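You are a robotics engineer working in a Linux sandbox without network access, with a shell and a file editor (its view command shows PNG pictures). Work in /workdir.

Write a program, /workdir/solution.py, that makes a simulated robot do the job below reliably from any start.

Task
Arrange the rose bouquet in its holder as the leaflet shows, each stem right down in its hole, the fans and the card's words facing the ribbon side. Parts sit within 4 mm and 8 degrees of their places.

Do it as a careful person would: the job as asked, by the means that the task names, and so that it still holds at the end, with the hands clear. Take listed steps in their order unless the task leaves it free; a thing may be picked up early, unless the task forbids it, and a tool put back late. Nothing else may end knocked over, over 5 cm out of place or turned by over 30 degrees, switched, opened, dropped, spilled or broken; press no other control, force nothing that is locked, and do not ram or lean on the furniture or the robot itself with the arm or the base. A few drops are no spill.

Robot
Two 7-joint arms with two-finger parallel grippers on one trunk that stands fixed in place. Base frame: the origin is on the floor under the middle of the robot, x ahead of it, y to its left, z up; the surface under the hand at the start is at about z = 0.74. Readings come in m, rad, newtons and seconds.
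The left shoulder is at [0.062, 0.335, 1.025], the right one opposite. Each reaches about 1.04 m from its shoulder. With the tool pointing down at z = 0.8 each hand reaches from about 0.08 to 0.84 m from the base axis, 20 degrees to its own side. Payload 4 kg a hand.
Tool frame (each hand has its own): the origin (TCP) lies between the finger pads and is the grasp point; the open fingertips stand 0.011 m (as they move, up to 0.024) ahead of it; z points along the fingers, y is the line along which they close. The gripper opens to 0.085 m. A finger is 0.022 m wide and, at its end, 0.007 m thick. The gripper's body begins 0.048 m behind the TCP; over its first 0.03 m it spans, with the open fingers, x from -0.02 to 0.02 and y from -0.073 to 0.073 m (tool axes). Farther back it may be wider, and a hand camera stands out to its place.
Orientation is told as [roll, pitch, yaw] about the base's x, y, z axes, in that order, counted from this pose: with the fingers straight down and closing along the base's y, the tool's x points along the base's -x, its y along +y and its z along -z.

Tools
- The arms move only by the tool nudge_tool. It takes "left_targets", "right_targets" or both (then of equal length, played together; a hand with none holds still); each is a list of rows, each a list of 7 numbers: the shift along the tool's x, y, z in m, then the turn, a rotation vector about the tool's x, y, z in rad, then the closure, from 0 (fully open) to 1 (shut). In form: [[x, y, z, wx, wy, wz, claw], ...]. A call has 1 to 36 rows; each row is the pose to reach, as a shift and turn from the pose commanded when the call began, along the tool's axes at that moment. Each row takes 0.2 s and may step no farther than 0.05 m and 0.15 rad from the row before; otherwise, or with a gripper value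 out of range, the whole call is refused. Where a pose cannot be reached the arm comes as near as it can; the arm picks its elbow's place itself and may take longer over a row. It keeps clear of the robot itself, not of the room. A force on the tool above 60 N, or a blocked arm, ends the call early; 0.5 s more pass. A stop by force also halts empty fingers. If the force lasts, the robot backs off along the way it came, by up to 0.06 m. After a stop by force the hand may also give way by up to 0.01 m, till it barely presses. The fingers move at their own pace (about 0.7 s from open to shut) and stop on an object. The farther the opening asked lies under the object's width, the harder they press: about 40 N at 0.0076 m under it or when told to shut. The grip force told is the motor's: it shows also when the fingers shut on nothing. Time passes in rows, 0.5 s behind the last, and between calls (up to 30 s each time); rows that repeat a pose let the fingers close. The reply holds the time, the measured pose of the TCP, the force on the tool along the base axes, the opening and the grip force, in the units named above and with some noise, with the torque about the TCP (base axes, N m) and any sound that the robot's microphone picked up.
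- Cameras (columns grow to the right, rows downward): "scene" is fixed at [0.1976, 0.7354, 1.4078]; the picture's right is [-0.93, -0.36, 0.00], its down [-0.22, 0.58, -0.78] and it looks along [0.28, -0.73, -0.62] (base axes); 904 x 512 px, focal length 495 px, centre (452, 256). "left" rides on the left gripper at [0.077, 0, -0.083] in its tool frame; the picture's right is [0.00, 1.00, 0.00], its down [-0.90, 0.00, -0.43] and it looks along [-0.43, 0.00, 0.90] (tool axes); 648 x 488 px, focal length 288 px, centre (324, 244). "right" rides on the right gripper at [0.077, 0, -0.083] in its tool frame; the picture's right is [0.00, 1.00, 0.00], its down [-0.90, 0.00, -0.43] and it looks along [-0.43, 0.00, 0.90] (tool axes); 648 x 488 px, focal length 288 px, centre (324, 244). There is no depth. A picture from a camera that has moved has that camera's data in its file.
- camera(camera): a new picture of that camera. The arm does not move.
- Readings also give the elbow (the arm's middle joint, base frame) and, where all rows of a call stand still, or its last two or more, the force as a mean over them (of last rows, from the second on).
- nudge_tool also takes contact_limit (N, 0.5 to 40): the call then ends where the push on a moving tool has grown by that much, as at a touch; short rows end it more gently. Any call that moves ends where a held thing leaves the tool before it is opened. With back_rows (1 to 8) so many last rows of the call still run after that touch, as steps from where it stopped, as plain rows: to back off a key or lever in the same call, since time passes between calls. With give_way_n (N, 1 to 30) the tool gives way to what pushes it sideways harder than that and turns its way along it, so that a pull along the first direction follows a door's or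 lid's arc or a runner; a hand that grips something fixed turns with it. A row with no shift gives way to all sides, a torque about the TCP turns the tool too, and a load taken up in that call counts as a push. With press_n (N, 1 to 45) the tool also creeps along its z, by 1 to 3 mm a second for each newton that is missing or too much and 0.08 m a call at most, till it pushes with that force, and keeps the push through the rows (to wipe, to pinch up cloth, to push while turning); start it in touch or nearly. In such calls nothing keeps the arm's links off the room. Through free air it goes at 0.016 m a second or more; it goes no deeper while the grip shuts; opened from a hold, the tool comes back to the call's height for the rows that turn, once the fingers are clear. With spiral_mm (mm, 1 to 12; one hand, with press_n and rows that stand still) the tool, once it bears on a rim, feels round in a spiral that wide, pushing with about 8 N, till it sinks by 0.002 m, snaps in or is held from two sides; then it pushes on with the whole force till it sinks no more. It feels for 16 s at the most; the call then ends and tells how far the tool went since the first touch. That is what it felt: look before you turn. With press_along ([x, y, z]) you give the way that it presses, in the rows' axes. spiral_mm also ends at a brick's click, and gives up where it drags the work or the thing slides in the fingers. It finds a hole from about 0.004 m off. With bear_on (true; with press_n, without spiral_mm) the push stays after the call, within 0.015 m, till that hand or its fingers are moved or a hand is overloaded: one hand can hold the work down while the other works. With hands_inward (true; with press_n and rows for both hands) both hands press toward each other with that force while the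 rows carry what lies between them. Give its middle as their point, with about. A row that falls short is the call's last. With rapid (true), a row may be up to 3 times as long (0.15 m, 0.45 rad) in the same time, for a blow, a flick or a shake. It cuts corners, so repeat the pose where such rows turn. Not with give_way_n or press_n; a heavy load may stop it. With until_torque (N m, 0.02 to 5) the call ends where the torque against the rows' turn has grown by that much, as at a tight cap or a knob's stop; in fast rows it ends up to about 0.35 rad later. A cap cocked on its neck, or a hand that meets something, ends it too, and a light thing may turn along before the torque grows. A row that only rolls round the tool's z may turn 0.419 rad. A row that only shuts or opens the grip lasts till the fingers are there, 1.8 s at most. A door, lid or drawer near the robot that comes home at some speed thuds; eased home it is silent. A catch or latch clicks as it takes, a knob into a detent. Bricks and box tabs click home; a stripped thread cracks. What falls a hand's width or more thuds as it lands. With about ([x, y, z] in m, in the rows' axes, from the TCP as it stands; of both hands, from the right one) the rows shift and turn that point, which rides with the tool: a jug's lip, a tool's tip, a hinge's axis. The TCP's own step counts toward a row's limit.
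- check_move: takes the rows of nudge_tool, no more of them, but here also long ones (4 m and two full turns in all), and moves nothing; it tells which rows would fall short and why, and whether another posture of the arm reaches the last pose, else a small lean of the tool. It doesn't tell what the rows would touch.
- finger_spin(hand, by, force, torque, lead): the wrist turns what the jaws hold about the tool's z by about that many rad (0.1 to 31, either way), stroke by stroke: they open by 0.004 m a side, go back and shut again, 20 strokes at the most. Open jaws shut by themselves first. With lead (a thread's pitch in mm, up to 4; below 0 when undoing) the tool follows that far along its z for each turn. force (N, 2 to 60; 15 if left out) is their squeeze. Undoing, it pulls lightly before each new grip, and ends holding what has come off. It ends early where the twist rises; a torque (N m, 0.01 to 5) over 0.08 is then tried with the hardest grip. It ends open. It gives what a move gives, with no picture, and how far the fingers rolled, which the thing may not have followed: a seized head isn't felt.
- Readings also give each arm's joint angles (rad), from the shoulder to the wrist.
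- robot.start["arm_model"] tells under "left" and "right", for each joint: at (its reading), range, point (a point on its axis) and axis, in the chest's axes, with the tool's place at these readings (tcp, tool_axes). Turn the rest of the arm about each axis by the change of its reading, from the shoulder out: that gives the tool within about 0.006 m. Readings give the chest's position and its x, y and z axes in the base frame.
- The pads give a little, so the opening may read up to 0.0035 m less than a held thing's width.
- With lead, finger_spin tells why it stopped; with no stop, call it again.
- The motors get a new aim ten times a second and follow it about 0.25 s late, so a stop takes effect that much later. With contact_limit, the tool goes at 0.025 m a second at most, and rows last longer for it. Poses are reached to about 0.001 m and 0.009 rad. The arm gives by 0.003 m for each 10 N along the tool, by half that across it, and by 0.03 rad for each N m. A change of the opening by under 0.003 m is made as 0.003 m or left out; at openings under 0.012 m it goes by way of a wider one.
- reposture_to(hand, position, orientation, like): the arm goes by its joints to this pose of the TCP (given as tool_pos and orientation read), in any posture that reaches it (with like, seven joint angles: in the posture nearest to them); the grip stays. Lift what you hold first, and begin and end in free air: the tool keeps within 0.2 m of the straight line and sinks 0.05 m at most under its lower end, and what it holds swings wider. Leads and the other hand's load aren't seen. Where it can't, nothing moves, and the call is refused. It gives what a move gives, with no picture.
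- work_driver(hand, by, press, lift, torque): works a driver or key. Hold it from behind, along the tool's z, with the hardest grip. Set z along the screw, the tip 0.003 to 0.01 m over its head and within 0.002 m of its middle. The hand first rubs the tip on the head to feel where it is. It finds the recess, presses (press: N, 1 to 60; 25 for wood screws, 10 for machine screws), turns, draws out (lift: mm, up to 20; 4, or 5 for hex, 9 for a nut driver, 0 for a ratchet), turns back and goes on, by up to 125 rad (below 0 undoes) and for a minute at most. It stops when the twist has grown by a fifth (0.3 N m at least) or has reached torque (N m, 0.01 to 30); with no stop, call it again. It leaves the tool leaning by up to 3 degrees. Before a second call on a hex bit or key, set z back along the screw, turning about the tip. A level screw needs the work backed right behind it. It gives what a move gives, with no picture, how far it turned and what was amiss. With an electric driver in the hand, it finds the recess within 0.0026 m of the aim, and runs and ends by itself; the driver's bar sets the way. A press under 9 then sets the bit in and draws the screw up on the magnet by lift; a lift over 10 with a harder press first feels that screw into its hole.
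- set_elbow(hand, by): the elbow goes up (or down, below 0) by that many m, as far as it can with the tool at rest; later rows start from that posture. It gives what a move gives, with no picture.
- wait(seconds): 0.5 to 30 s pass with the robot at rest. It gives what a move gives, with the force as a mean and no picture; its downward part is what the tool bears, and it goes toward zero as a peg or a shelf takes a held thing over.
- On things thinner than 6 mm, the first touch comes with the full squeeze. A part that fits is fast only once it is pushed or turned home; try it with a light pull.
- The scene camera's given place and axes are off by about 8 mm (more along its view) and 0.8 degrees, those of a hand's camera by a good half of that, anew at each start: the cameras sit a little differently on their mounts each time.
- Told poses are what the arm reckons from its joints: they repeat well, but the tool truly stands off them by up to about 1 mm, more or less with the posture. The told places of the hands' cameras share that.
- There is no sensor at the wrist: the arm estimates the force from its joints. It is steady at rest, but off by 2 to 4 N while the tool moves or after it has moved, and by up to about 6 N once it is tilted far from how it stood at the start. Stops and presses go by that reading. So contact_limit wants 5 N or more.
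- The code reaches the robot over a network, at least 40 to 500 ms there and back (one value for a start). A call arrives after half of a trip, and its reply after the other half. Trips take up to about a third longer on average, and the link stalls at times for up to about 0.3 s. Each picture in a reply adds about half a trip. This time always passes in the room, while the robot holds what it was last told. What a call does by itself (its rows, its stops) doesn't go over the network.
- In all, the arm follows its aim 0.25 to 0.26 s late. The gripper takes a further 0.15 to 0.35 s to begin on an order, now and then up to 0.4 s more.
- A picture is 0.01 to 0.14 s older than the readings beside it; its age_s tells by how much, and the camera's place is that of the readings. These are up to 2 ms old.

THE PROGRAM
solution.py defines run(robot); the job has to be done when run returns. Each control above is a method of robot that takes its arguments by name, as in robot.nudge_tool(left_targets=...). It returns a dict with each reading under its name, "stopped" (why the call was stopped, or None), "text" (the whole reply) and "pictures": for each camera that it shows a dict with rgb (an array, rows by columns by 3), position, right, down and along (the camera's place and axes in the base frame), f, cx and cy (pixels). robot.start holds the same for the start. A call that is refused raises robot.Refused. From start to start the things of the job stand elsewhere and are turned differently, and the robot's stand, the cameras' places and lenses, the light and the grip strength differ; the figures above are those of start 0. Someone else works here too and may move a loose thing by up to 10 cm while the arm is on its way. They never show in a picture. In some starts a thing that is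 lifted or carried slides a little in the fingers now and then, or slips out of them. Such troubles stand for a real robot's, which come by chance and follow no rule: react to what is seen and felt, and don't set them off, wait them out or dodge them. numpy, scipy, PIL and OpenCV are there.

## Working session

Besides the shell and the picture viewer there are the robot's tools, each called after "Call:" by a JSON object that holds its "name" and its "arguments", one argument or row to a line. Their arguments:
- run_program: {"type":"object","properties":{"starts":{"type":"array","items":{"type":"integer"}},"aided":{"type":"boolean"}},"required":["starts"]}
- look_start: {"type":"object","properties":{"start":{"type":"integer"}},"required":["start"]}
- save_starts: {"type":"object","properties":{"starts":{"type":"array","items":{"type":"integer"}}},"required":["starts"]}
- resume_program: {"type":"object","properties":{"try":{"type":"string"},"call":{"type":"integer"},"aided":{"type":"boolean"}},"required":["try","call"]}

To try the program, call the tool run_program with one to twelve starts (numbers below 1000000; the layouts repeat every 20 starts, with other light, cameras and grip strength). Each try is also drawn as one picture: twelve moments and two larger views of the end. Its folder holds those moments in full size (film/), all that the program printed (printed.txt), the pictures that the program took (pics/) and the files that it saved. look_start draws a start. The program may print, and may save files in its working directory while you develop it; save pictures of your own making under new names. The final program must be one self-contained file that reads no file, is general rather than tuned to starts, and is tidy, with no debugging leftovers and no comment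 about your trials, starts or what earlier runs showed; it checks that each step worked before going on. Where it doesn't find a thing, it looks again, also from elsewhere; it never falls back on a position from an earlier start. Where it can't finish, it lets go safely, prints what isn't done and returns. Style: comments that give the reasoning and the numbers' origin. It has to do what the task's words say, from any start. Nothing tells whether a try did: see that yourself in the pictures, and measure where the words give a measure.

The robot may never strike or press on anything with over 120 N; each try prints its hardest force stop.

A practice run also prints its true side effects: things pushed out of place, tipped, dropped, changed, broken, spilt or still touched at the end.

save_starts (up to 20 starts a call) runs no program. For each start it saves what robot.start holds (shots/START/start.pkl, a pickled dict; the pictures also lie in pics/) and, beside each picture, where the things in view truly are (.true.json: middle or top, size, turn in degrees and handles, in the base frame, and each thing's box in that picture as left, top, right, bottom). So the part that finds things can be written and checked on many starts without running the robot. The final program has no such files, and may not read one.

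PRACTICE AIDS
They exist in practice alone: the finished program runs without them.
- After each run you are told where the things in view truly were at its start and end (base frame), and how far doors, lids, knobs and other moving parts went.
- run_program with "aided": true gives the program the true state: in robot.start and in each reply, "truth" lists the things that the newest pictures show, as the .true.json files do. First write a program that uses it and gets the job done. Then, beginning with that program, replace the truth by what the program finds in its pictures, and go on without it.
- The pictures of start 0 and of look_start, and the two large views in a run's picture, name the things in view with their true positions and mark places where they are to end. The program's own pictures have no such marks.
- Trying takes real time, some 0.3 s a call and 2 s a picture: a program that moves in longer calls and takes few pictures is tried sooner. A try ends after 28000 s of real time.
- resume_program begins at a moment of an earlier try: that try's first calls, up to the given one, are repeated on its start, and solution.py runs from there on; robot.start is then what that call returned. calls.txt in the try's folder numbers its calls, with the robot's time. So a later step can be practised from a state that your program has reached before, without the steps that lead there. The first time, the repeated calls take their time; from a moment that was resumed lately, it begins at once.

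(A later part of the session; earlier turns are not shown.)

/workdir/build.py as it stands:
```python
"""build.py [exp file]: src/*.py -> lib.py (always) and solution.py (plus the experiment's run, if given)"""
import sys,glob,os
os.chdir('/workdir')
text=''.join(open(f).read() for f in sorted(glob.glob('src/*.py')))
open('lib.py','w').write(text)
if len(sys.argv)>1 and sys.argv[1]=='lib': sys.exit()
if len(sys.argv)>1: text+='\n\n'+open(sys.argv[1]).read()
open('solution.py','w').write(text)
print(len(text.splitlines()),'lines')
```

```bash
cd /workdir; cat src/h_plan.py src/i_hands.py
```

```text
# ----------------------------------------------------------------------------------------------
# Choosing the part, the arm and the grip
# ----------------------------------------------------------------------------------------------

APPROACH = 0.06       # the fingers come and go along their own line over this distance
HOVER = 0.03          # a part begins its way down this far over what stands round its place
EASY = 1.2            # a plan of this cost is taken without a search for a better one
GROPE = 0.004         # so much lower than it is seen, the ground under a lying part may be felt for
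SLACKS = 0, 0.004, 0.009
DETOUR = 2.5          # the cost of laying a flower down and gripping it anew


@dataclass(eq=False)
class Visit:
    """The tool's pose at a thing, with the straight ways to it and away from it."""
    tool: np.ndarray
    way_in: np.ndarray     # from that pose to where the way in begins
    way_out: np.ndarray
    posture: np.ndarray    # where the way in begins
    opening: float
    cost: float


@dataclass(eq=False)
class Plan:
    arm: Arm
    part: Thing
    grip: Grip
    pick: Visit
    slot: Slot             # None if the part is only to be laid down where it can be gripped better
    cost: float


def skin_gaps(skins, tools, solids, enough):
    return np.min([clearance(carry(tools, skin), solids, enough) for skin in skins], 0)


def assess(arm, tools, way_in, way_out, opening, solids):
    """What it costs to visit each of these poses, and the postures to begin with. Poses that are out
    of reach, or that leave too little room, cost infinitely much."""
    costs, postures = np.zeros(len(tools)), np.zeros((len(tools), 7))
    ways = [np.broadcast_to(way, (len(tools), 3)) for way in (way_in, way_out)]
    wrists = carry(tools, -0.31 * Z)
    chosen = np.flatnonzero((tools[:, 2, 2] < -0.15) & (length(wrists - arm.shoulder) < 0.74))
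    near = [solid for solid in solids if len(chosen) and solid.distance(tools[chosen, :3, 3]).min() < 0.42]
    # The fingers need 1 mm and would like 6; the hand, farther from what was looked at, 5 and 15.
    for skins, least, ample in ((finger_skins(opening), 0.001, 0.006), (HAND_SKINS, 0.005, 0.015)):
        gaps = np.full(len(tools), ample)
        for shift in [0 * ways[0]] + [share * way for way in ways for share in (0.15, 0.4, 0.7, 1)]:
            if len(chosen):
                gaps[chosen] = np.minimum(gaps[chosen], skin_gaps(skins, shifted(tools, shift)[chosen], near, ample))
                chosen = chosen[gaps[chosen] > least]
        costs += 1.5 * ((ample - gaps) / (ample - least)) ** 2
    if len(chosen):
        postures[chosen], reached = arm.solve(shifted(tools, ways[0])[chosen])
        chosen = chosen[reached]
    angles = postures.copy()
    for shift in (0 * ways[0], ways[1]):
        if len(chosen):
            ends, reached = arm.converge(shifted(tools, shift)[chosen], angles[chosen], 10)
            room = clearance(arm.link_points(ends), solids, 0.1) - LINK_RADIUS
            sound = reached & (room > 0.01) & (np.abs(ends - angles[chosen]).max(1) < 0.7)
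            angles[chosen] = ends
            # A wrist that is nearly straight, or an elbow, makes the joints race in a straight move.
            costs[chosen] += ramp(np.abs(ends[:, 5]), 0.5, 0.15) + 0.3 * ramp(ends[:, 3], 0.7, 0.4)
            chosen = chosen[sound]
    costs += 0.1 * np.abs(postures[:, 4]) + 0.03 * np.abs(postures[:, 6]) + 0.5 * (postures[:, 5] < 0)
    return np.where(np.isin(np.arange(len(tools)), chosen), costs, np.inf), postures


def best_visits(arm, grips, tools, way_in, way_out, openings, solids, surcharge=0.0):
    """The best visit with each grip, of its row of tool poses. A way of None leads along the fingers."""
    visits = {}
    ways = [-APPROACH * tools[..., :3, 2] if way is None else np.broadcast_to(way, tools.shape[:2] + (3,))
            for way in (way_in, way_out)]
    for opening in sorted(set(openings)):
        rows = np.flatnonzero(np.equal(openings, opening))
        costs, postures = assess(arm, tools[rows].reshape(-1, 4, 4), *(way[rows].reshape(-1, 3) for way in ways), opening, solids)
        costs = costs.reshape(len(rows), -1) + np.broadcast_to(surcharge, tools.shape[:2])[rows]
        for row, cost, posture in zip(rows, costs, postures.reshape(len(rows), -1, 7)):
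            best = np.argmin(cost)
            if np.isfinite(cost[best]):
                visits[grips[row]] = Visit(tools[row, best], ways[0][row, best], ways[1][row, best], posture[best], opening, cost[best])
    return visits


def way_up(part, firm, yielding):
    """The shift that takes the part out from among its neighbours, and a cost for brushing them. From
    under something it is drawn out along its own length."""
    if part.standing or part.kind in STRIPS:
        return 0.07 * Z, 0.0
    shifts = 0.07 * unit([Z + lean * heading(azimuth) for lean in (0, 0.5, 1) for azimuth in np.arange(8) * np.pi / 4])
    shifts = np.vstack([shifts, np.outer([-0.1, 0.1], unit(part.axis * [1, 1, 0])) + 0.015 * Z])
    skin = np.vstack([solid.skin(0.006) for solid in part.solids()])
    points = skin + shifts[:, None, None] * np.linspace(0.15, 1, 12)[:, None, None]
    firm = [solid.grown(0.004) for solid in firm if solid.distance(skin).min() > -0.004 and solid.skin(1)[:, 2].max() > BOARD + 0.03]
    onward = points[:, -1:] + np.outer(np.linspace(0, 0.1, 12), Z)[:, None]
    costs = (100 * (0.003 - clearance(points, yielding, 0.003)).mean(1) + 4 * length(shifts[:, :2])
             - 500 * (clearance(points, firm, 0) + clearance(onward, firm, 0)).mean(1))
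    return shifts[np.argmin(costs)], costs.min()


class Planner:
    def __init__(self, cell):
        self.cell, self.scene = cell, cell.scene
        self.failures = []     # tool poses at which a pick came to nothing
        self.slack = 0.0       # by how much the hand may nudge other parts aside; the other margins shrink with it

    def obstacles(self, part=None):
        """The solids round a part: the firm ones, and those that yield, since they lie loose or have play in their holes."""
        others = [other for other in self.scene.parts() if other is not part and other.kind not in STRIPS]
        return self.scene.solids(part, *others), [solid.grown(-self.slack) for other in others for solid in other.solids()]

    def picks(self, arm, part, grips):
        firm, yielding = self.obstacles(part)
        lift, brush = way_up(part, firm, yielding)
        if not part.standing and part.kind not in STRIPS:
            # The fingers may go down until they feel what the part lies on, which may not be known.
            firm = [solid.at(pose(-GROPE * Z)) if solid.skin(1)[:, 2].max() < BOARD + 0.001 else solid for solid in firm]
            lowest = min(solid.skin(0.01)[:, 2].min() for solid in part.solids())
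            firm.append(Solid.rod(0.03, [*part.middle[:2], TABLE - 0.01], [*part.middle[:2], lowest - GROPE]))
            firm = [solid.grown(-self.slack / 3) if solid.skin(1)[:, 2].max() > BOARD else solid for solid in firm]
        solids = firm + yielding
        tools = part.place @ spun(np.array(part.kind.turns)) @ np.array([grip.place for grip in grips])[:, None]
        surcharge = np.full(tools.shape[:2], brush)
        for failure in self.failures:
            alike = np.einsum("...ij,ij->...", tools[..., :3, 1:3], failure[:3, 1:3]) / 2
            surcharge += ramp(alike, 0.85, 1) * (length(tools[..., :3, 3] - failure[:3, 3]) < 0.015)
        return best_visits(arm, grips, tools, None, lift, [grip.opening - 0.4 * self.slack for grip in grips], solids, surcharge)

    def seats(self, arm, slot, grips, holds):
        """Visits to a slot, for the part held in these ways."""
        goal, solids = self.scene.goal(slot), sum(self.obstacles(), [])
        turns = np.arange(12) * np.pi / 6 if slot.in_rack else np.array(slot.kind.turns)
        tools = goal @ spun(turns) @ inverse(np.array(holds))[:, None]
        if slot.depth:        # a stem that is held low down is let go before it is home
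            fingers = carry(tools, lattice([-0.011, 0.011], 0, fingertip(0)))[..., 2].min(-1, keepdims=True)
            tools = shifted(tools, np.maximum(goal[2, 3] + slot.depth + 0.004 - fingers, 0) * Z)
        lowest = goal[2, 3] - (0 if slot.depth else slot.kind.size)
        tops = [part.place[2, 3] + part.kind.size for part in self.scene.parts()
                if part.kind in ROSES and part.standing and length(part.middle - goal[:3, 3]) < 0.2]
        rise = max(tops + [TABLE + 0.075, lowest + slot.depth]) + HOVER - lowest
        return best_visits(arm, grips, tools, rise * Z, None, [grip.release for grip in grips], solids)

    def seat(self, arm, slot):
        """The visit to a slot with the load as it is held, or None."""
        for self.slack in SLACKS:
            visit = self.seats(arm, slot, [arm.grip], [arm.hold]).get(arm.grip)
            if visit:
                break
        self.slack = 0.0
        return visit

    def nearer_first(self, point, arms=None):
        return sorted(arms or (self.cell.left, self.cell.right), key=lambda arm: length(arm.shoulder - point))

    def direct(self, parts, slots, arms=None):
        """The best way to take one of the parts straight to one of the slots, or None."""
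        best, seats = None, {}
        for part in parts:
            for arm in self.nearer_first(part.middle, arms):
                if best and best.cost < EASY or not slots:
                    return best
                grips = [grip for grip in part.kind.grips if grip.final or slots[0].in_rack]
                picks = self.picks(arm, part, grips)
                for slot in slots:
                    if not picks or slot.kind is not part.kind:
                        continue
                    if (arm, slot) not in seats:
                        seats[arm, slot] = self.seats(arm, slot, grips, [inverse(grip.place) for grip in grips])
                    for grip in picks.keys() & seats[arm, slot].keys():
                        # A row is best filled from its middle, so that one side is always free.
                        cost = grip.cost + picks[grip].cost + seats[arm, slot][grip].cost + 5 * abs(slot.mouth[0])
                        if not best or cost < best.cost:
                            best = Plan(arm, part, grip, picks[grip], slot, cost)
        return best

    def beds(self, arm, kind, grip, hold, near):
        """Visits that put a part down on the open table, each with the pose that it then lies in."""
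        table, holder = self.scene.table, self.scene.holder
        spots = carry(table.place, lattice(np.arange(0.11, 0.6, 0.03), np.arange(0.16, 1.4, 0.03), 0))
        things = self.scene.solids(table) + table.solids()[1:] + [Solid.rod(0.17, *carry(holder.place, np.outer([0, 0.1], Z)))]
        rooms = clearance(spots[:, None] + 0.06 * Z, things, 0.15)
        costs = length(spots - near) + 2 * np.abs(length((spots - arm.shoulder)[:, :2]) - 0.5) - 8 * rooms
        solids, skins = self.scene.solids(), [solid.skin(0.02) for solid in kind.solids]
        for _ in range(5):
            spot = spots[np.argmin(costs)]
            costs[length(spots - spot) < 0.08] = np.inf
            place = pose(spot) @ spun(np.arctan2(*(arm.shoulder - spot)[1::-1]))
            releases, rests = (place @ np.array([getattr(bed, name) for bed in kind.beds]) for name in ("release", "rest"))
            gaps = skin_gaps(skins, rests, things, 0.04)
            surcharge = [bed.cost for bed in kind.beds] + np.where(gaps > 0.01, 2 * ramp(gaps, 0.04, 0.01), np.inf)
            tools = shifted(releases[:, None] @ spun(np.array(kind.turns)) @ inverse(hold), 0.002 * Z)
            visits = best_visits(arm, range(len(tools)), tools, 0.05 * Z, None, [grip.release] * len(tools), solids, surcharge[:, None])
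            for number in sorted(visits, key=lambda number: visits[number].cost)[:3]:
                yield visits[number], Thing(kind, rests[number])

    def bed(self, arm, near):
        """The best of these for the load: one from which it can go straight to its slot."""
        kind, best = arm.load.kind, (np.inf, None, None)
        slots = [slot for slot in self.scene.open_slots() if slot.kind is kind]
        for visit, part in self.beds(arm, kind, arm.grip, arm.hold, near):
            onward = self.direct([part], [slot for slot in slots if slot.step == slots[0].step])
            best = min(best, (visit.cost + (onward.cost if onward else 10), visit, part), key=lambda option: option[0])
            if best[0] < DETOUR + 1:
                break
        return best[1:]

    def detour(self, part, arms):
        """The best way to move a part to where it can be gripped better, or is out of the way; or None."""
        if part.kind in SHEETS:
            plan = self.direct([part], self.scene.parking(part), arms)
            return plan and replace(plan, cost=plan.cost + DETOUR * (1 + part.laid))
        plans = [Plan(arm, part, grip, pick, None, grip.cost + pick.cost + DETOUR * (1 + part.laid) + 2 * rank)
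                 for rank, arm in enumerate(self.nearer_first(part.middle - 0.1 * Y, arms))
                 for grip, pick in self.picks(arm, part, part.kind.grips).items()]
        best = None
        # A flower that is held from its top can't be laid flat.
        for plan in sorted(plans, key=lambda plan: plan.cost + 2 * (part.kind not in STRIPS and abs(plan.grip.place[2, 2]) > 0.8))[:8]:
            if not best or plan.cost < best.cost - 0.5:
                visit, _ = next(self.beds(plan.arm, part.kind, plan.grip, inverse(plan.grip.place), part.middle), (None, None))
                if visit and (not best or plan.cost + visit.cost < best.cost):
                    best = replace(plan, cost=plan.cost + visit.cost)
        return best

    def choose(self, parts, slots, arms=None):
        """The next move toward filling one of the slots with one of the parts, or None."""
        def gap(other):
            return clearance(np.vstack([solid.skin(0.02) for part in parts for solid in part.solids()])[None], other.solids(), 1)[0]

        plan = None
        for self.slack in SLACKS if parts else ():
            plan = self.direct(sorted(parts, key=lambda part: not part.standing), slots, arms)
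            if not plan or plan.cost > DETOUR + 1:
                detours = [self.detour(part, arms) for part in parts]
                plan = min(filter(None, [plan] + detours), key=lambda plan: plan.cost, default=None)
            if not plan:
                # None of them can be gripped, so what is nearest to them is taken away.
                others = [other for other in self.scene.loose if other not in parts and other.laid < 2 and gap(other) < 0.08]
                plan = next(filter(None, (self.detour(other, arms) for other in sorted(others, key=gap))), None)
            if plan:
                break
        self.slack = 0.0
        return plan

    def station(self, arm, watcher, raised):
        """Where to show the load to the other hand's camera, with nothing between them: four tool poses
        a quarter turn apart, the posture for the first of them, and the watcher's posture."""
        kind, side, solids = arm.load.kind, np.sign(arm.shoulder[1]), self.scene.solids()
        load = np.vstack([solid.skin(0.02) for solid in arm.load.solids(arm.hold)])
        swept = [Solid.rod(length(load[:, :2]).max() + 0.02, 0, load[:, 2].max()), Solid.rod(0.09, -0.08, 0.02), Solid.rod(0.125, -0.17, -0.08)]
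        swept_skin = np.vstack([solid.skin(0.03) for solid in swept])
        # Well in from the table's edge, which a part that slips out should not roll over.
        ahead = max(self.scene.table.place[0, 3] + 0.13, 0.38) + np.arange(0, 0.13, 0.04)
        heights = TABLE + 0.13 + raised + load[:, 2].max() + np.arange(0, 0.16, 0.025)
        spots = pose(lattice(ahead, side * np.arange(0.1, 0.45, 0.05), heights), TOOL_AT_REST)
        spots = spots[clearance(carry(spots, swept_skin), solids, 0.03) > 0.02]
        costs = 3 * spots[:, 2, 3] + length(spots[:, :2, 3] - [0.46, 0.22 * side])
        for spot in spots[np.argsort(costs)[::9][:20]]:
            tip, target = (carry(spot, carry(arm.hold, along * Z)[2] * Z) for along in (0, min(kind.bare / 2, 0.04)))
            azimuth = np.arctan2(*(watcher.shoulder + 0.2 * X - target)[1::-1])
            blocked = solids + [solid.at(spot) for solid in swept + HAND_SOLIDS[-1:]]
            lookout = self.cell.viewpoint(watcher, target, azimuth, 2 * DEG, 0.25, blocked)
            if lookout is None:
                continue
            # Seen end on, a slanting stem would hide behind its head: it is shown at 45 degrees to the sight line.
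            eye = carry(watcher.forward(lookout)[0][0], CAMERA_PLACE)
            sight = unit((eye - target) * [1, 1, 0])
            wide = length(arm.hold[:2, 3]) + 0.03
            stems = tip + lattice(np.linspace(-wide, wide, 7), 0, [-0.015, 0.01, 0.04]) @ frame(Z, np.cross(Z, sight)).T
            if any(solid.grown(0.005).hides(eye, stems).any() for solid in solids):
                continue
            places = shifted(spot, np.outer([-0.024, -0.008, 0.008, 0.024], np.cross(Z, sight)))
            postures = arm.converge(places, self.cell.resting_posture(arm), 30)[0]
            postures[:, 6] = np.sign(arm.angles[6] or 1) * np.array([3, 1, -1, -3]) * np.pi / 4
            facing = arm.forward(postures[0])[0][0, :3, 0]
            offset = np.arctan2(np.cross(sight, facing)[2], sight @ facing) % (np.pi / 2) - np.pi / 4
            postures[:, 6] += np.clip(offset, -0.4, 0.4) * -np.sign(arm.forward(postures[0])[2][0, 6, 2])
            tools = arm.forward(postures)[0]
            if (length(tools[:, :3, 3] - places[:, :3, 3]) < 0.002).all():
                return tools, postures[0], lookout
        raise Setback(f"no place to look at the {kind.name} in the hand")


# ----------------------------------------------------------------------------------------------
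# Handling one part
# ----------------------------------------------------------------------------------------------

HOME = 0.005           # a part that is stopped this near the bottom has reached it
BEYOND = 0.008         # one that ends this far past the bottom has missed its place
GIVE = 0.012           # the arm and the pads give by so much before a touch is felt
ENTERED = 0.013        # a stem that is this deep is in its hole, and not just in the rim
CREEP = 0.0012         # per row: a stop comes 0.25 s late, and each further mm pushes with 3 N more


def ring(radius, count):
    return [radius * heading(2 * np.pi * n / count) for n in range(count)]


class Hands:
    def __init__(self, cell, planner):
        self.cell, self.scene, self.planner = cell, cell.scene, planner

    def check_load(self, arm):
        if not arm.holds_something():
            raise Surprise(f"the {arm.load.kind.name} is no longer in the {arm.side} hand")

    def feel(self, arm, goal, last=0.012):
        """Goes straight to a pose, slowly over the last stretch, and stops at a touch. Returns how far short it ends."""
        way = arm.tool[:3, 3] - goal[:3, 3]
        stopped = length(way) > last + 0.002 and arm.glide(shifted(goal, last * unit(way)), 0.004, contact_limit=TOUCH)
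        stopped = stopped or arm.glide(goal, 1.5 * CREEP, contact_limit=TOUCH)
        return length(arm.tool[:3, 3] - goal[:3, 3]) if stopped else 0.0

    def pick(self, plan):
        arm, part, grip, visit = plan.arm, plan.part, plan.grip, plan.pick
        arm.set_opening(visit.opening)
        self.cell.begin(arm, visit)
        arm.glide(shifted(visit.tool, visit.way_in))
        present = self.scene.still_there(part, self.cell.snap(arm))
        part.score = 0         # whatever happens from here on may shift it
        if not present:
            raise Setback(f"the {part.kind.name} is no longer where it was seen")
        short, fault = self.feel(arm, visit.tool), "the fingers met something on their way to"
        if short < GROPE + 0.001:
            arm.glide(shifted(arm.tool, unit(visit.way_in) * 0.001 * (short > 0)))
            arm.set_opening(0)
            # Foam gives by half, and so do the leaves of a sprig.
            held = arm.holds_something() and 0.35 * grip.width < arm.width < grip.width + 0.004
            fault = None if held else f"the fingers shut to {arm.width * 1000:.0f} mm on"
        if fault:
            arm.set_opening(visit.opening)
            arm.glide(shifted(arm.tool, visit.way_in), 0.01)
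            self.planner.failures.append(visit.tool)
            raise Setback(f"{fault} the {part.kind.name}")
        self.scene.loose.remove(part)
        arm.load, arm.grip, arm.hold = part, grip, inverse(grip.place)
        arm.glide(shifted(arm.tool, visit.way_out), 0.005)
        self.check_load(arm)

    def gauge_strip(self, arm):
        view = self.cell.snap(arm)
        view.told = inverse(arm.tool) @ view.told
        found = find_held_strip(view, arm.load.kind, inverse(arm.grip.place))
        if not found.certain:
            raise Setback(f"the holes of the {arm.load.kind.name} are not to be seen in the hand")
        arm.hold = found.place

    def gauge_stem(self, arm, raised):
        """Measures how the stem sits in the fingers.

        The other hand's camera stands still while the wrist spins in quarter turns, so its own error
        cancels. The hand steps aside each time: the stem is what differs between the pictures.
        """
        kind, watcher = arm.load.kind, self.cell.other(arm)
        tools, posture, lookout = self.planner.station(arm, watcher, raised)
        self.cell.travel(arm, posture)
        self.cell.travel(watcher, lookout, make_way=False)
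        views = []
        for tool in tools:
            arm.glide(tool)
            self.check_load(arm)
            view = self.cell.snap(watcher)
            view.told = inverse(arm.tool) @ view.told
            views.append(view)
        contrast = 0.27 if kind is FAN else 0.45      # a fan's stick is of pale wood
        found = Survey(views, change_evidence(views, contrast)).find_held(kind, arm.hold, arm.grip)
        if not found.certain:
            raise Setback(f"the stem of the {kind.name} is not to be seen in the hand")
        arm.hold = found.place

    def let_go(self, arm, visit):
        part, arm.load = arm.load, None
        arm.set_opening(visit.opening)
        arm.glide(shifted(arm.tool, visit.way_out), 0.006)
        return part

    def sink(self, arm, slot, down):
        """Lowers the load from just over its slot. Returns how far short of the bottom it is held up."""
        depth = slot.depth or STRIP_DEPTHS[slot.kind]
        touched = (arm.glide(shifted(down, (depth - 0.012) * Z), CREEP, contact_limit=TOUCH)
                   or arm.glide(shifted(down, -(BEYOND + GIVE) * Z), 1.5 * CREEP, contact_limit=TOUCH + 1))
        if touched and HOME < (arm.tool - down)[2, 3] < slot.depth - ENTERED:      # it rubs in its hole
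            touched = arm.glide(shifted(down, -(BEYOND + GIVE) * Z), CREEP, contact_limit=2 * TOUCH)
        self.check_load(arm)
        return (arm.tool - down)[2, 3] if touched else -np.inf

    def seat(self, arm, slot, visit):
        """Sets the load into its slot. Where it meets the rim, it is lifted and tried a little aside:
        sliding it over the foam would turn it in the fingers."""
        base = self.scene.base(slot)
        self.cell.begin(arm, visit)
        self.check_load(arm)
        if self.scene.follow(Survey([self.cell.snap(arm)]), base):
            raise Setback(f"the {base.kind.name} is no longer where it was seen")
        place = pose(self.scene.goal(slot)[:3, 3], (visit.tool @ arm.hold)[:3, :3])
        over = ((slot.depth or STRIP_DEPTHS[slot.kind]) + 0.007) * Z
        for number, aside in enumerate([0 * Z] + (ring(0.0025, 6) + ring(0.0045, 5) if slot.depth else ring(0.0015, 4))):
            if not slot.depth:
                self.gauge_strip(arm)
            down = shifted(place @ inverse(arm.hold), aside)
            if not number and self.feel(arm, shifted(down, over), 0) > 0.005:
                break
            arm.glide(shifted(down, over))
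            short = self.sink(arm, slot, down)
            # A stem that is well in its hole is let go: pulled out again, it could lift the foam with it.
            if -BEYOND < short < max(HOME, slot.depth - ENTERED):
                arm.glide(shifted(arm.tool, 0.001 * Z))
                return replace(self.let_go(arm, visit), place=place, standing=True, score=1.0)
            arm.glide(shifted(arm.tool, (over - (arm.tool - down)[:3, 3]) * Z), 0.004)
            if short < 0:
                break
        arm.glide(shifted(visit.tool, visit.way_in), 0.005)
        raise Setback(f"the {slot.name} did not go down")

    def lay_down(self, arm, near):
        visit, lying = self.planner.bed(arm, near)
        if not visit:
            raise Setback(f"no place to lay the {arm.load.kind.name} down")
        self.cell.begin(arm, visit)
        self.check_load(arm)
        self.feel(arm, shifted(visit.tool, -0.002 * Z), 0.02)
        return replace(lying, laid=self.let_go(arm, visit).laid)
```

```bash
cd /workdir; cat src/j_job.py; cat exp/debug.py; cat crop.py rp.py c3.py c1.py
```

```text
# ----------------------------------------------------------------------------------------------
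# The job
# ----------------------------------------------------------------------------------------------

MOST_SETBACKS = 40
MOST_ATTEMPTS = 3      # at a slot, with one grip
# Where the right and the left camera aim in a survey: first at the middles of the table's halves,
# then, while something is missing, toward its near, far and left parts.
SURVEY_AIMS = [[(0.49, -0.28), (0.46, 0.24)], [(0.40, -0.12), (0.44, 0.46)], [(0.58, -0.36), (0.56, 0.10)]]


@dataclass
class Errand:
    """What is to become of the part in the hand."""
    slot: Slot
    origin: np.ndarray
    attempts: int = 0


class Job:
    def __init__(self, robot):
        self.cell = Cell(robot)
        self.scene, self.planner = self.cell.scene, Planner(self.cell)
        self.hands = Hands(self.cell, self.planner)
        self.arms = self.cell.right, self.cell.left
        self.surveys = 0
        self.survey_due = True
        self.errand = None
        self.measured = None       # the arm that has measured the holder or the rack since it was last touched, and which

    def loaded(self):
        return next((arm for arm in self.arms if arm.load), None)

    def survey_table(self):
        """Pictures of the whole table, from other sides each time, until all parts are accounted for."""
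        for aims in SURVEY_AIMS:
            views, phase = [], 0.2 + 0.4 * self.surveys
            self.surveys += 1
            for arm, aim in zip(self.arms, aims):
                own = self.cell.look(arm, overview(np.r_[aim, TABLE + 0.04], phase))
                if not self.scene.holder:
                    calibrate(arm, own)
                    balance(arm, own)
                views += own
            self.scene.find_furniture(views)
            self.scene.take_stock(self.scene.survey(views), list(self.scene.loose))
            if not self.scene.missing():
                break
        self.survey_due, self.measured = False, None

    def inspect(self, arm, slot, slope=73 * DEG, count=3):
        """Measures a slot with the camera of the arm that will fill it, and checks what is in the holder."""
        base = self.scene.base(slot)
        for _ in range(3):
            target = carry(base.place, slot.mouth * (1 if slot.in_rack else [0.6, 0.5, 1]))
            survey = Survey(self.cell.look(arm, self.cell.round_about(arm, target, slope, 0.24, count)))
            if not self.scene.follow(survey, base):
                break
        self.measured = arm, base
        if slot.in_rack:
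            self.scene.put(base, survey.by_empty_holes(base.place))
            return
        seen = self.scene.measure_holes(survey)
        for filled in self.scene.slots:
            if filled.part and self.scene.check_slot(survey, filled, seen) is False:
                self.scene.loose.append(replace(filled.part, score=0))
                filled.part = None
                raise Surprise(f"the {filled.name} is not to be seen in its place")

    def look_closely(self, arm, part):
        """Returns the parts that this look has found, or found again."""
        count, slope = (3, 62 * DEG) if part.standing else (4, 60 * DEG)
        target = part.middle if part.standing else carry(part.place, part.kind.middle * 0.7)
        views = self.cell.look(arm, self.cell.round_about(arm, target, slope, 0.25, count))
        survey = self.scene.survey(views)
        if length(self.scene.rack.middle - target) < 0.2:
            self.scene.follow(survey, self.scene.rack)
        self.scene.take_stock(survey, [other for other in self.scene.loose if length(other.middle - part.middle) < 0.12])
        return [other for other in self.scene.loose if other.certain and length(other.middle - part.middle) < 0.12]

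    def next_plan(self):
        """A plan whose part, and whose slot, the acting arm has just seen for itself; None if all slots are filled."""
        seen, plan = {}, None
        for _ in range(10):
            slots = [slot for slot in self.scene.open_slots() if slot.step == self.scene.open_slots()[0].step]
            if not slots:
                return None
            parts = [part for part in self.scene.loose if any(slot.kind is part.kind for slot in slots)]
            doubted = next((part for part in parts if not part.certain and part not in seen), None)
            if doubted:
                arm = self.planner.nearer_first(doubted.middle)[0]
                seen |= {doubted: None} | dict.fromkeys(self.look_closely(arm, doubted), arm)
                continue
            parts = [part for part in parts if part.certain]
            # The arm that has looked keeps the task, unless its look has shown that to be much harder.
            again = plan and self.planner.choose([part for part in parts if seen.get(part) is plan.arm] or parts, slots, [plan.arm])
            plan = again if again and again.cost < plan.cost + 1.5 else self.planner.choose(parts, slots)
            if not plan:
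                raise Surprise(f"no part for the {slots[0].name} " + ("can be gripped" if parts else "is to be seen"))
            if plan.slot and self.measured != (plan.arm, self.scene.base(plan.slot)):
                self.inspect(plan.arm, plan.slot)
            elif seen.get(plan.part) is plan.arm:
                return plan
            seen |= dict.fromkeys(self.look_closely(plan.arm, plan.part), plan.arm)
        raise Surprise("the parts don't look the same from one look to the next")

    def take_next(self):
        plan = self.next_plan()
        if plan:
            self.errand = Errand(plan.slot, plan.part.middle)
            self.hands.pick(plan)

    def deliver(self, arm):
        """Brings the load to its slot. If that keeps failing it is put aside, to be gripped anew."""
        errand, kind = self.errand, arm.load.kind
        self.hands.check_load(arm)
        if errand.slot and errand.attempts >= MOST_ATTEMPTS:
            holes = self.scene.parking(arm.load) if kind in SHEETS and not errand.slot.in_rack else []
            errand.slot, errand.attempts = next((hole for hole in holes if self.planner.seat(arm, hole)), None), 0
        errand.attempts += 1
        slot = errand.slot
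        if not slot:
            part = self.hands.lay_down(arm, errand.origin)
        else:
            if self.measured != (arm, self.scene.base(slot)):
                self.inspect(arm, slot)
            if not slot.depth:
                self.hands.gauge_strip(arm)
            elif arm.grip.final:
                self.hands.gauge_stem(arm, 0.04 * (errand.attempts - 1))
            visit = self.planner.seat(arm, slot)
            if not visit:
                errand.attempts = MOST_ATTEMPTS
                raise Setback(f"the {slot.name} can't be set in as it is held")
            self.measured = None
            part = self.hands.seat(arm, slot, visit)
        if slot in self.scene.slots:
            slot.part = part
        else:
            self.scene.loose.append(replace(part, laid=part.laid + 1))

    def step(self):
        """Does the next thing that is due. Returns False once a last look has found all parts in their slots."""
        if self.loaded():
            self.deliver(self.loaded())
        elif self.survey_due:
            self.survey_table()
        elif self.scene.open_slots():
            self.take_next()
        else:
            self.inspect(self.planner.nearer_first(self.scene.holder.middle)[0], self.scene.slots[1], 58 * DEG, 4)
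            return False
        return True

    def take_note(self, setback):
        print(f"Setback: {setback}")
        self.survey_due |= isinstance(setback, Surprise)
        if self.loaded() and not self.loaded().holds_something():
            self.loaded().load, self.survey_due = None, True

    def finish(self):
        """Puts down what is still held, draws both arms back and tells what is left."""
        for arm in self.arms:
            try:
                if arm.load:
                    self.scene.loose.append(self.hands.lay_down(arm, self.errand.origin))
                self.cell.rest(arm)
            except Setback as setback:
                self.take_note(setback)
        for slot in self.scene.open_slots():
            print(f"Not done: the {slot.name}")

    def do(self):
        for _ in range(MOST_SETBACKS):
            try:
                if not self.surveys:
                    self.cell.unfold()
                while self.step():
                    pass
                break
            except Setback as setback:
                self.take_note(setback)
        self.finish()


def run(robot):
    Job(robot).do()
# ---- debugging hooks (never part of the final program)
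import os,pickle,time,traceback
np.set_printoptions(precision=4,suppress=True,linewidth=200)
_T=open('trace.txt','w',buffering=1); _S={'pics':0,'truth':[],'calls':0,'t':0,'depth':0}; _L=open('log.pkl','wb')
def _log(*a): print('%4d %6.1f'%(_S['calls'],_S['t']),' '*_S['depth'],*a,file=_T)
def _dump(**k): pickle.dump(k,_L); _L.flush()
def _sl(g): return round(np.arctan2(-g.place[0,2],-g.place[2,2])/DEG)
def _state(sc):
    f=lambda t: t and (t.kind.name,t.place.copy(),t.score,t.standing,t.laid)
    return dict(furn=[f(t) for t in (sc.table,sc.leaflet,sc.rack,sc.holder)],loose=[f(t) for t in sc.loose],slots=[(s.mouth.copy(),f(s.part)) for s in sc.slots],stands=[s.place for s in sc.stands])
def _err(t,place=None):
    place=t.place if place is None else place
    nm=t.kind.name.split(); key={'holder':'holder','rose':'rose','strip':nm[0],'card':'card','sprig':'euc','fan':'fan'}[nm[-1]]
    c=carry(place,{'holder':0.035}.get(key,-t.kind.size/2 if nm[-1]=='strip' else t.kind.size/2)*Z)
    tr=min([x for x in _S['truth'] if key in x['name']],key=lambda x:length(c-x['centre']),default=None)
    tl=np.arccos(min(1,place[2,2]))/DEG
    return f"{t.kind.name[:5]}@{c.round(3)} t{tl:.0f} s{t.score:.2f}"+(f" err{((c-tr['centre'])*1000).round(1)} tt{tr.get('tilt')}" if tr and length(c-tr['centre'])<0.2 else '')
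def _wrap(cls,name,before=None,after=None):
    f=getattr(cls,name)
    def g(*a,**k):
        t0=time.process_time()
        if before: _log('>',name,before(*a,**k)); _S['depth']+=1
        try: r=f(*a,**k)
        except Setback as e: _log('! SETBACK',name,e); raise
        finally: _S['depth']-=bool(before)
        if after: _log('<',name,after(r,*a,**k),'[%.1fs]'%(time.process_time()-t0))
        return r
    setattr(cls,name,g)
class _Robot:
    def __init__(s,r): s._r=r; s.start=r.start; s.Refused=r.Refused
    def __getattr__(s,n):
        f=getattr(s._r,n)
        def g(**k):
            r=f(**k); _S['calls']+=1; _S['t']=r.get('t',_S['t'])
            if n=='camera':
                _S['pics']+=1; _S['last']=r['pictures'][k['camera']]
                for t in r.get('truth') or []:
                    _S['truth']=[o for o in _S['truth'] if not (o['name']==t['name'] and length(np.subtract(o['centre'],t['centre']))<0.02) and o['n']>_S['pics']-24]+[dict(t,n=_S['pics'])]
            return r
        return g
_call=Arm.call
def _c(self,name,**k):
    w=self.width; r=_call(self,name,**k)
    if r or 'contact_limit' in k or abs(w-self.width)>0.0015 or name!='nudge_tool':
        _log('  ',self.side[0],name[:5],k.get('contact_limit',''),self.tool[:3,3],'F',self.read('wrist_force').round(1),'w%.1f g%.0f'%(self.width*1e3,self.read('grasp_force')),(r or '')[:70].replace('the force on the tool changed by as much as','TOUCH'))
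    return r
Arm.call=_c
_snap=Cell.snap
def _s(self,arm):
    v=_snap(self,arm); v.n=_S['pics']; v.call=_S['calls']
    _dump(what='snap',n=v.n,call=v.call,side=arm.side,pic={k:x for k,x in _S['last'].items() if k!='rgb'},parts=[(s.place,s.half,s.is_round) for s in v.robot_parts],mount=arm.mount,cast=arm.cast,truth=_S['truth'],tools={a.side:a.tool for a in (self.left,self.right)},q={a.side:a.angles for a in (self.left,self.right)})
    return v
Cell.snap=_s
def _b(self,survey,wanted,*a):
    _dump(what='stock',call=_S['calls'],views=[v.n for v in survey.views],state=_state(self),wanted=[self.loose.index(p) for p in wanted]); self._old={p:p.place for p in self.loose}
    return f'pics {[v.call for v in survey.views]}'
_wrap(Scene,'take_stock',_b,lambda r,self,survey,wanted,*a:f'{len(self.loose)} loose'+''.join('\n'+' '*20+('' if p in self._old else 'NEW ')+_err(p) for p in self.loose if p not in self._old or p.place is not self._old[p] or not p.certain))
def _b2(self,survey,base):
    _dump(what='holder',call=_S['calls'],views=[v.n for v in survey.views],state=_state(self)); return f'pics {[v.call for v in survey.views]}'
_wrap(Scene,'follow',None,lambda r,self,survey,base:f'{base.kind.name} moved {r} {survey.agreement(self.looks(base).marks,base.place):.2f} '+_b2(self,survey,base))
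_wrap(Scene,'measure_holes',None,lambda r,self,*a:_err(self.holder)+' '+' '.join(f'{self.slots.index(s)}:{((s.mouth-n.mouth)[:2]*1e3).round(1)}' for s,n in zip(self.slots,arrangement()) if s in r))
_wrap(Scene,'still_there',None,lambda r,self,part,view:f'{r} {Survey([view]).rate(part.kind.marks[:1],1,part.place[None])[0]:.2f} {_err(part)}')
def _b3(self,parts,slots,*a):
    _dump(what='choose',call=_S['calls'],state=_state(self.scene),parts=[self.scene.loose.index(p) for p in parts],failures=list(self.failures)); return len(parts)
_wrap(Planner,'choose',_b3,lambda p,*a:p and f"{p.arm.side} {_err(p.part)} slant {_sl(p.grip)} w{p.grip.width} cost {p.cost:.1f} -> {p.slot.name if p.slot else 'LAY'}")
_wrap(Hands,'pick',lambda self,p:f'{p.part.kind.name} {p.pick.tool[:3,3]}')
def _g(r,self,arm,*a):
    d=arm.grip.place@arm.hold
    return f"tip {(d[:3,3]*1e3).round(1)} tilt {(d[:2,2]/DEG).round(1)} "+_err(arm.load,arm.tool@arm.hold)
_wrap(Hands,'gauge_stem',lambda *a:'',_g); _wrap(Hands,'gauge_strip',None,_g)
def _fh(r,self,kind,hold,grip):
    _dump(what='gauge',call=_S['calls'],views=[v.n for v in self.views],told=[v.told for v in self.views],kind=kind.name,hold=hold,grip=grip.place,found=r.place); return f'{r.score:.2f} pics {[v.call for v in self.views]}'
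_wrap(Survey,'find_held',None,_fh)
_wrap(Planner,'seats',None,None)
def _sb(self,arm,slot,v):
    return f"{slot.name} goal {self.scene.goal(slot)[:3,3]}"
_wrap(Hands,'seat',_sb)
_wrap(Hands,'let_go',lambda self,arm,v:f"off {((arm.tool-v.tool)[:3,3]*1e3).round(1)} mm")
_wrap(Hands,'lay_down',lambda *a:'',lambda r,*a:_err(r))
_route=Arm.route
def _r(self,goal,solids):
    w=_route(self,goal,solids)
    if w is None: _log('NO ROUTE',self.side); _dump(what='route',call=_S['calls'],side=self.side,q=self.angles,goal=goal,solids=[(s.place,s.half,s.is_round) for s in solids],width=self.width,load=self.load and self.load.kind.name,hold=self.hold)
    return w
Arm.route=_r
_wrap(Job,'inspect',lambda self,arm,slot,*a:arm.side)
_wrap(Job,'look_closely',lambda self,arm,p:arm.side+' '+_err(p))
_wrap(Job,'survey_table',lambda *a:'')
_print=print
def print(*a,**k):
    if 'file' in k: return _print(*a,**k)
    _log('PRINT',*a); _S['said']=_S.get('said',0)+1
    if not str(a[0]).startswith('Not done'):
        if _S['said']<=12: _print('%d: %s'%(_S['calls'],str(a[0])[9:90]))
        if _S['said']>_LIMIT: raise KeyboardInterrupt
    elif not _S.get('nd'): _S['nd']=1; _print(*a,'...')
_LIMIT=12
_run=run
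def run(robot):
    t0=time.time()
    try: _run(_Robot(robot))
    except KeyboardInterrupt: _print('ABORTED')
    except Exception: traceback.print_exc(file=_T); _print(traceback.format_exc()[-700:])
    _print('real',round(time.time()-t0),'cpu',round(time.process_time()),'pics',_S['pics'])
from ev import *
def crops(V,p,half=50,s=2,n=5,things=(),extra=None,most=10):
    ims=[]
    for k,v in sorted(enumerate(V),key=lambda kv:length(kv[1].eye-p)):
        if v.sees(np.array(p,float),[]) and len(ims)<most:
            u=np.round(v.project(np.array(p,float))).astype(int)
            im=draw(v,things,s) if extra is None else cv2.resize(extra(k,v),None,fx=s,fy=s)
            im=cv2.copyMakeBorder(im,*[half*s]*4,cv2.BORDER_CONSTANT); im=im[u[1]*s:(u[1]+2*half)*s,u[0]*s:(u[0]+2*half)*s].copy()
            cv2.putText(im,str(k),(2,12),0,0.45,(0,255,255)); ims.append(im)
    return ims+[ims[0]*0]*(-len(ims)%n)
from t7 import *
class Run:
    def __init__(s,name):
        s.name=name; s.k=int(name.split('start')[1]); s.L=stream(f'/workdir/runs/{name}/log.pkl'); s.snaps={l['call']:l for l in s.L if l['what']=='snap'}
        s.byn={l['n']:l for l in s.snaps.values()}
        s.files=[f for f in sorted(glob.glob(f'/workdir/runs/{name}/pics/*.png')) if not f.split('/')[-1].startswith('000')]
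        s.files.sort(key=lambda f:int(f.split('/')[-1].split('_')[0]))
        s.c=Cell(FakeRobot(s.k))
        for l in s.snaps.values(): a=getattr(s.c,l['side']); a.mount,a.cast=l['mount'],l['cast']
    def view(s,l):
        v=View(dict(l['pic'],rgb=cv2.imread(s.files[l['n']-1])[...,::-1].copy()),getattr(s.c,l['side']),[Solid(*p) for p in l['parts']]); v.call=l['call']; v.n=l['n']; v.snap=l; return v
    def views(s,calls): return [s.view(s.snaps[c]) for c in calls]
    def get(s,what,call): return next(l for l in s.L if l['what']==what and l['call']>=call)
    def all(s,what): return [l for l in s.L if l['what']==what]
    def of(s,l): return [s.view(s.byn[n]) for n in l['views']]
    def cell(s,l):
        """the cell in the state of this dump"""
        st=l['state']; sc=s.c.scene=Scene(); f=lambda t: t and Thing(KINDS[t[0]],t[1].copy(),*t[2:])
        sc.table,sc.leaflet,sc.rack,sc.holder=map(f,st['furn']); sc.loose=[f(t) for t in st['loose']]; sc.stands=[Solid(p,FAN_STAND.half) for p in st['stands']]
        for slot,(m,t) in zip(sc.slots,st['slots']): slot.mouth,slot.part=m.copy(),f(t)
        sn=s.snaps[max(c for c in s.snaps if c<=l['call'])]
        for a in (s.c.left,s.c.right): setq(a,sn['q'][a.side])
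        s.truth=sn['truth']
        return s.c
def show(ims,n=3,s=1,f='tmp/a.png'):
    ims=[cv2.resize(i,None,fx=s,fy=s,interpolation=cv2.INTER_AREA if s<1 else cv2.INTER_CUBIC) for i in ims]; ims+=[ims[0]*0]*(-len(ims)%n)
    cv2.imwrite('/workdir/'+f,np.vstack([np.hstack(ims[i:i+n]) for i in range(0,len(ims),n)]))
def desc(t): return f'{t.kind.name[:6]}@{t.middle.round(3)} t{np.arccos(min(1,t.axis[2]))/DEG:.0f} s{t.score:.2f}'
from crop import *
for name in sys.argv[1:]:
  r=Run(name); out=[]; A=[]; B=[]
  for l in r.all('gauge'):
    V=r.of(l); kind=KINDS[l['kind']]
    for v,t in zip(V,l['told']): v.told=t
    f=Survey(V,change_evidence(V,0.27 if kind is FAN else 0.45)).find_held(kind,l['hold'],Grip(l['grip'],0,0,True))
    d=length(f.place[:3,3]-l['found'][:3,3])*1e3
    if kind is FAN or d>1 or not f.certain: print(name,l['call'],kind.name,round(f.score,2),round(d,1),((l['grip']@f.place)[:3,3]*1e3).round(1),((l['grip']@f.place)[:2,2]/DEG).round(1))
    out.append(d); tr=V[-1].snap['truth']; side=V[-1].snap['side']; T=V[-1].snap['tools']['left' if side=='right' else 'right']
    if kind is not FAN:
        for pl,E in ((f.place,A),(l['found'],B)):
            c=carry(T@pl,kind.size/2*Z); t=min(tr,key=lambda t:length(c-t['centre'])+0.0001*-t['n']); e=(c-t['centre'])*1e3
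            if length(e)<6: E.append(e)
  print(name,len(out),np.median(out).round(2),np.mean(A,0).round(1),np.std(A,0).round(1),"old",np.mean(B,0).round(1),np.std(B,0).round(1))
from crop import *
cases=[(101,689),(101,853),(101,1796),(101,2035),(103,684),(103,1161),(104,422),(104,1289),(104,1451),(105,486),(105,1072),(105,1349)]
ims=[];R={}
for k,c in cases:
    if k not in R: R={k:Run(f'021_start{k}')}
    r=R[k]; l=r.get('holder',c); cell=r.cell(l); sc=cell.scene; V=r.of(l); S=Survey(V); seen=sc.measure_holes(S)
    for sl in sc.slots:
        if sl.part and sl.depth:
            own=S.of(sl.part,sc.solids(sl.part))
            if not own.views: continue
            fit=own.refit(sl.part)
            if fit.score<0.1 or fit.axis[2]<np.cos(12*DEG):
                print(k,c,sl.name,len(own.views),desc(fit),[round(own.agreement([m],sl.part.place),2) for m in sl.kind.marks[:3]],[round(Survey([v]).agreement(sl.kind.marks[:1],sl.part.place),2) for v in V])
                ims+=crops(V,sl.part.middle,45,1,3,things=[fit],most=3); break
show(ims,12)
```

```bash
cd /workdir; cat tr.sh pics.py; grep -n "find_held" runs/022_start106/trace.txt | head -40; python3 build.py lib; time python3 c3.py 022_start106
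```

```text
#!/bin/bash
# tr.sh RUN from to : trace lines between two call numbers
awk -v a=$2 -v b=$3 '{ if ($1 ~ /^[0-9]+$/) c=$1; if (c>=a && c<=b) print }' runs/$1/trace.txt | sed 's/   */ /g' | grep -v repos | sed "s/stopped in row/STOP/; s/(.* hand): the force on the tool changed.*//" | cut -c1-${4:-170}
"""pics.py RUN call... [-c x0,y0,x1,y1] [-n cols] [-s scale]: montage of the pictures of these calls -> tmp/a.png"""
import sys,glob,cv2,numpy as np
a=sys.argv[1:]; opt={}
for f in ('-c','-n','-s'):
    if f in a: i=a.index(f); opt[f]=a[i+1]; del a[i:i+2]
ims=[]
run=a[0]
for c in a[1:]:
    if 'start' in c: run=c; continue
    calls=[l.split() for l in open(f'/workdir/runs/{run}/calls.txt')]
    n=sum(1 for l in calls if l[0].isdigit() and int(l[0])<=int(c) and 'camera' in l)
    fs=[f for f in sorted(glob.glob(f'/workdir/runs/{run}/pics/*.png')) if not f.split('/')[-1].startswith('000')]
    fs.sort(key=lambda f:int(f.split('/')[-1].split('_')[0])); im=cv2.imread(fs[n-1])
    if '-c' in opt: x0,y0,x1,y1=map(int,opt['-c'].split(',')); im=im[y0:y1,x0:x1]
    s=float(opt.get('-s',1)); im=cv2.resize(im,None,fx=s,fy=s,interpolation=cv2.INTER_CUBIC if s>1 else cv2.INTER_AREA)
    cv2.putText(im,c,(3,14),0,0.5,(0,255,255)); ims.append(im)
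n=int(opt.get('-n',4)); ims+=[ims[0]*0]*(-len(ims)%n)
cv2.imwrite('/workdir/tmp/a.png',np.vstack([np.hstack(ims[i:i+n]) for i in range(0,len(ims),n)]))
143: 271  499.5   < find_held 0.32 pics [265, 267, 269, 271] [0.1s]
147: 283  515.8   < find_held 0.00 pics [277, 279, 281, 283] [0.1s]
151: 295  531.9   < find_held 0.90 pics [289, 291, 293, 295] [0.1s]
184: 349  637.8   < find_held 0.00 pics [343, 345, 347, 349] [0.1s]
189: 362  657.5   < find_held 0.35 pics [356, 358, 360, 362] [0.1s]
194: 375  676.7   < find_held 0.44 pics [369, 371, 373, 375] [0.1s]
248: 470  869.7   < find_held 0.00 pics [464, 466, 468, 470] [0.1s]
253: 483  889.3   < find_held 0.76 pics [477, 479, 481, 483] [0.1s]
287: 540 1006.8   < find_held -0.00 pics [534, 536, 538, 540] [0.1s]
292: 553 1025.5   < find_held 0.48 pics [547, 549, 551, 553] [0.1s]
324: 612 1140.0   < find_held 0.80 pics [606, 608, 610, 612] [0.1s]
337: 642 1199.2   < find_held 0.82 pics [636, 638, 640, 642] [0.1s]
362: 686 1286.2   < find_held 0.86 pics [680, 682, 684, 686] [0.1s]
395: 744 1404.9   < find_held 0.00 pics [738, 740, 742, 744] [0.1s]
400: 757 1424.4   < find_held 0.92 pics [751, 753, 755, 757] [0.1s]
451: 844 1595.0   < find_held 0.46 pics [838, 840, 842, 844] [0.1s]
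483: 907 1720.0   < find_held 0.92 pics [901, 903, 905, 907] [0.1s]
526: 987 1869.1   < find_held 0.00 pics [981, 983, 985, 987] [0.1s]
531:1002 1896.6   < find_held 0.92 pics [996, 998, 1000, 1002] [0.1s]
595:1114 2111.0   < find_held 0.88 pics [1108, 1110, 1112, 1114] [0.1s]
022_start106 271 pink rose 0.32 0.0 [-1.7 -2.6 -0.1] [-0.2  0.4]
022_start106 283 pink rose 0.0 0.0 [ 1.4 -0.3 19.1] [-5.7  2.2]
022_start106 349 white rose 0.0 0.0 [ 0.3 -4.4 -0.2] [-3.8  3.8]
022_start106 362 white rose 0.35 0.0 [ 3.1 -2.1  1.3] [-0.2 -0. ]
022_start106 470 pink rose 0.0 0.0 [-3.5 -4.4 14.6] [0.9 4.5]
022_start106 540 red rose -0.0 0.0 [ 19.4 -14.2   1.9] [ 1.1 -3.8]
022_start106 744 white rose 0.0 0.0 [-2.8 -3.3 21.1] [7.7 2.4]
022_start106 987 red rose 0.0 0.0 [-0.9  0.3  0.8] [-1.3 -0.3]
022_start106 20 0.0 [0.6 0.8 1.6] [2.2 1.4 1. ] old [0.6 0.8 1.6] [2.2 1.4 1. ]
real	0m5.907s
user	0m5.203s
sys	0m0.539s
```

```bash
cd /workdir; python3 pics.py 022_start106 265 267 269 271 277 279 281 283 343 345 347 349 534 536 538 540 -n 4 -s 0.6
```

```text
(no output)
```

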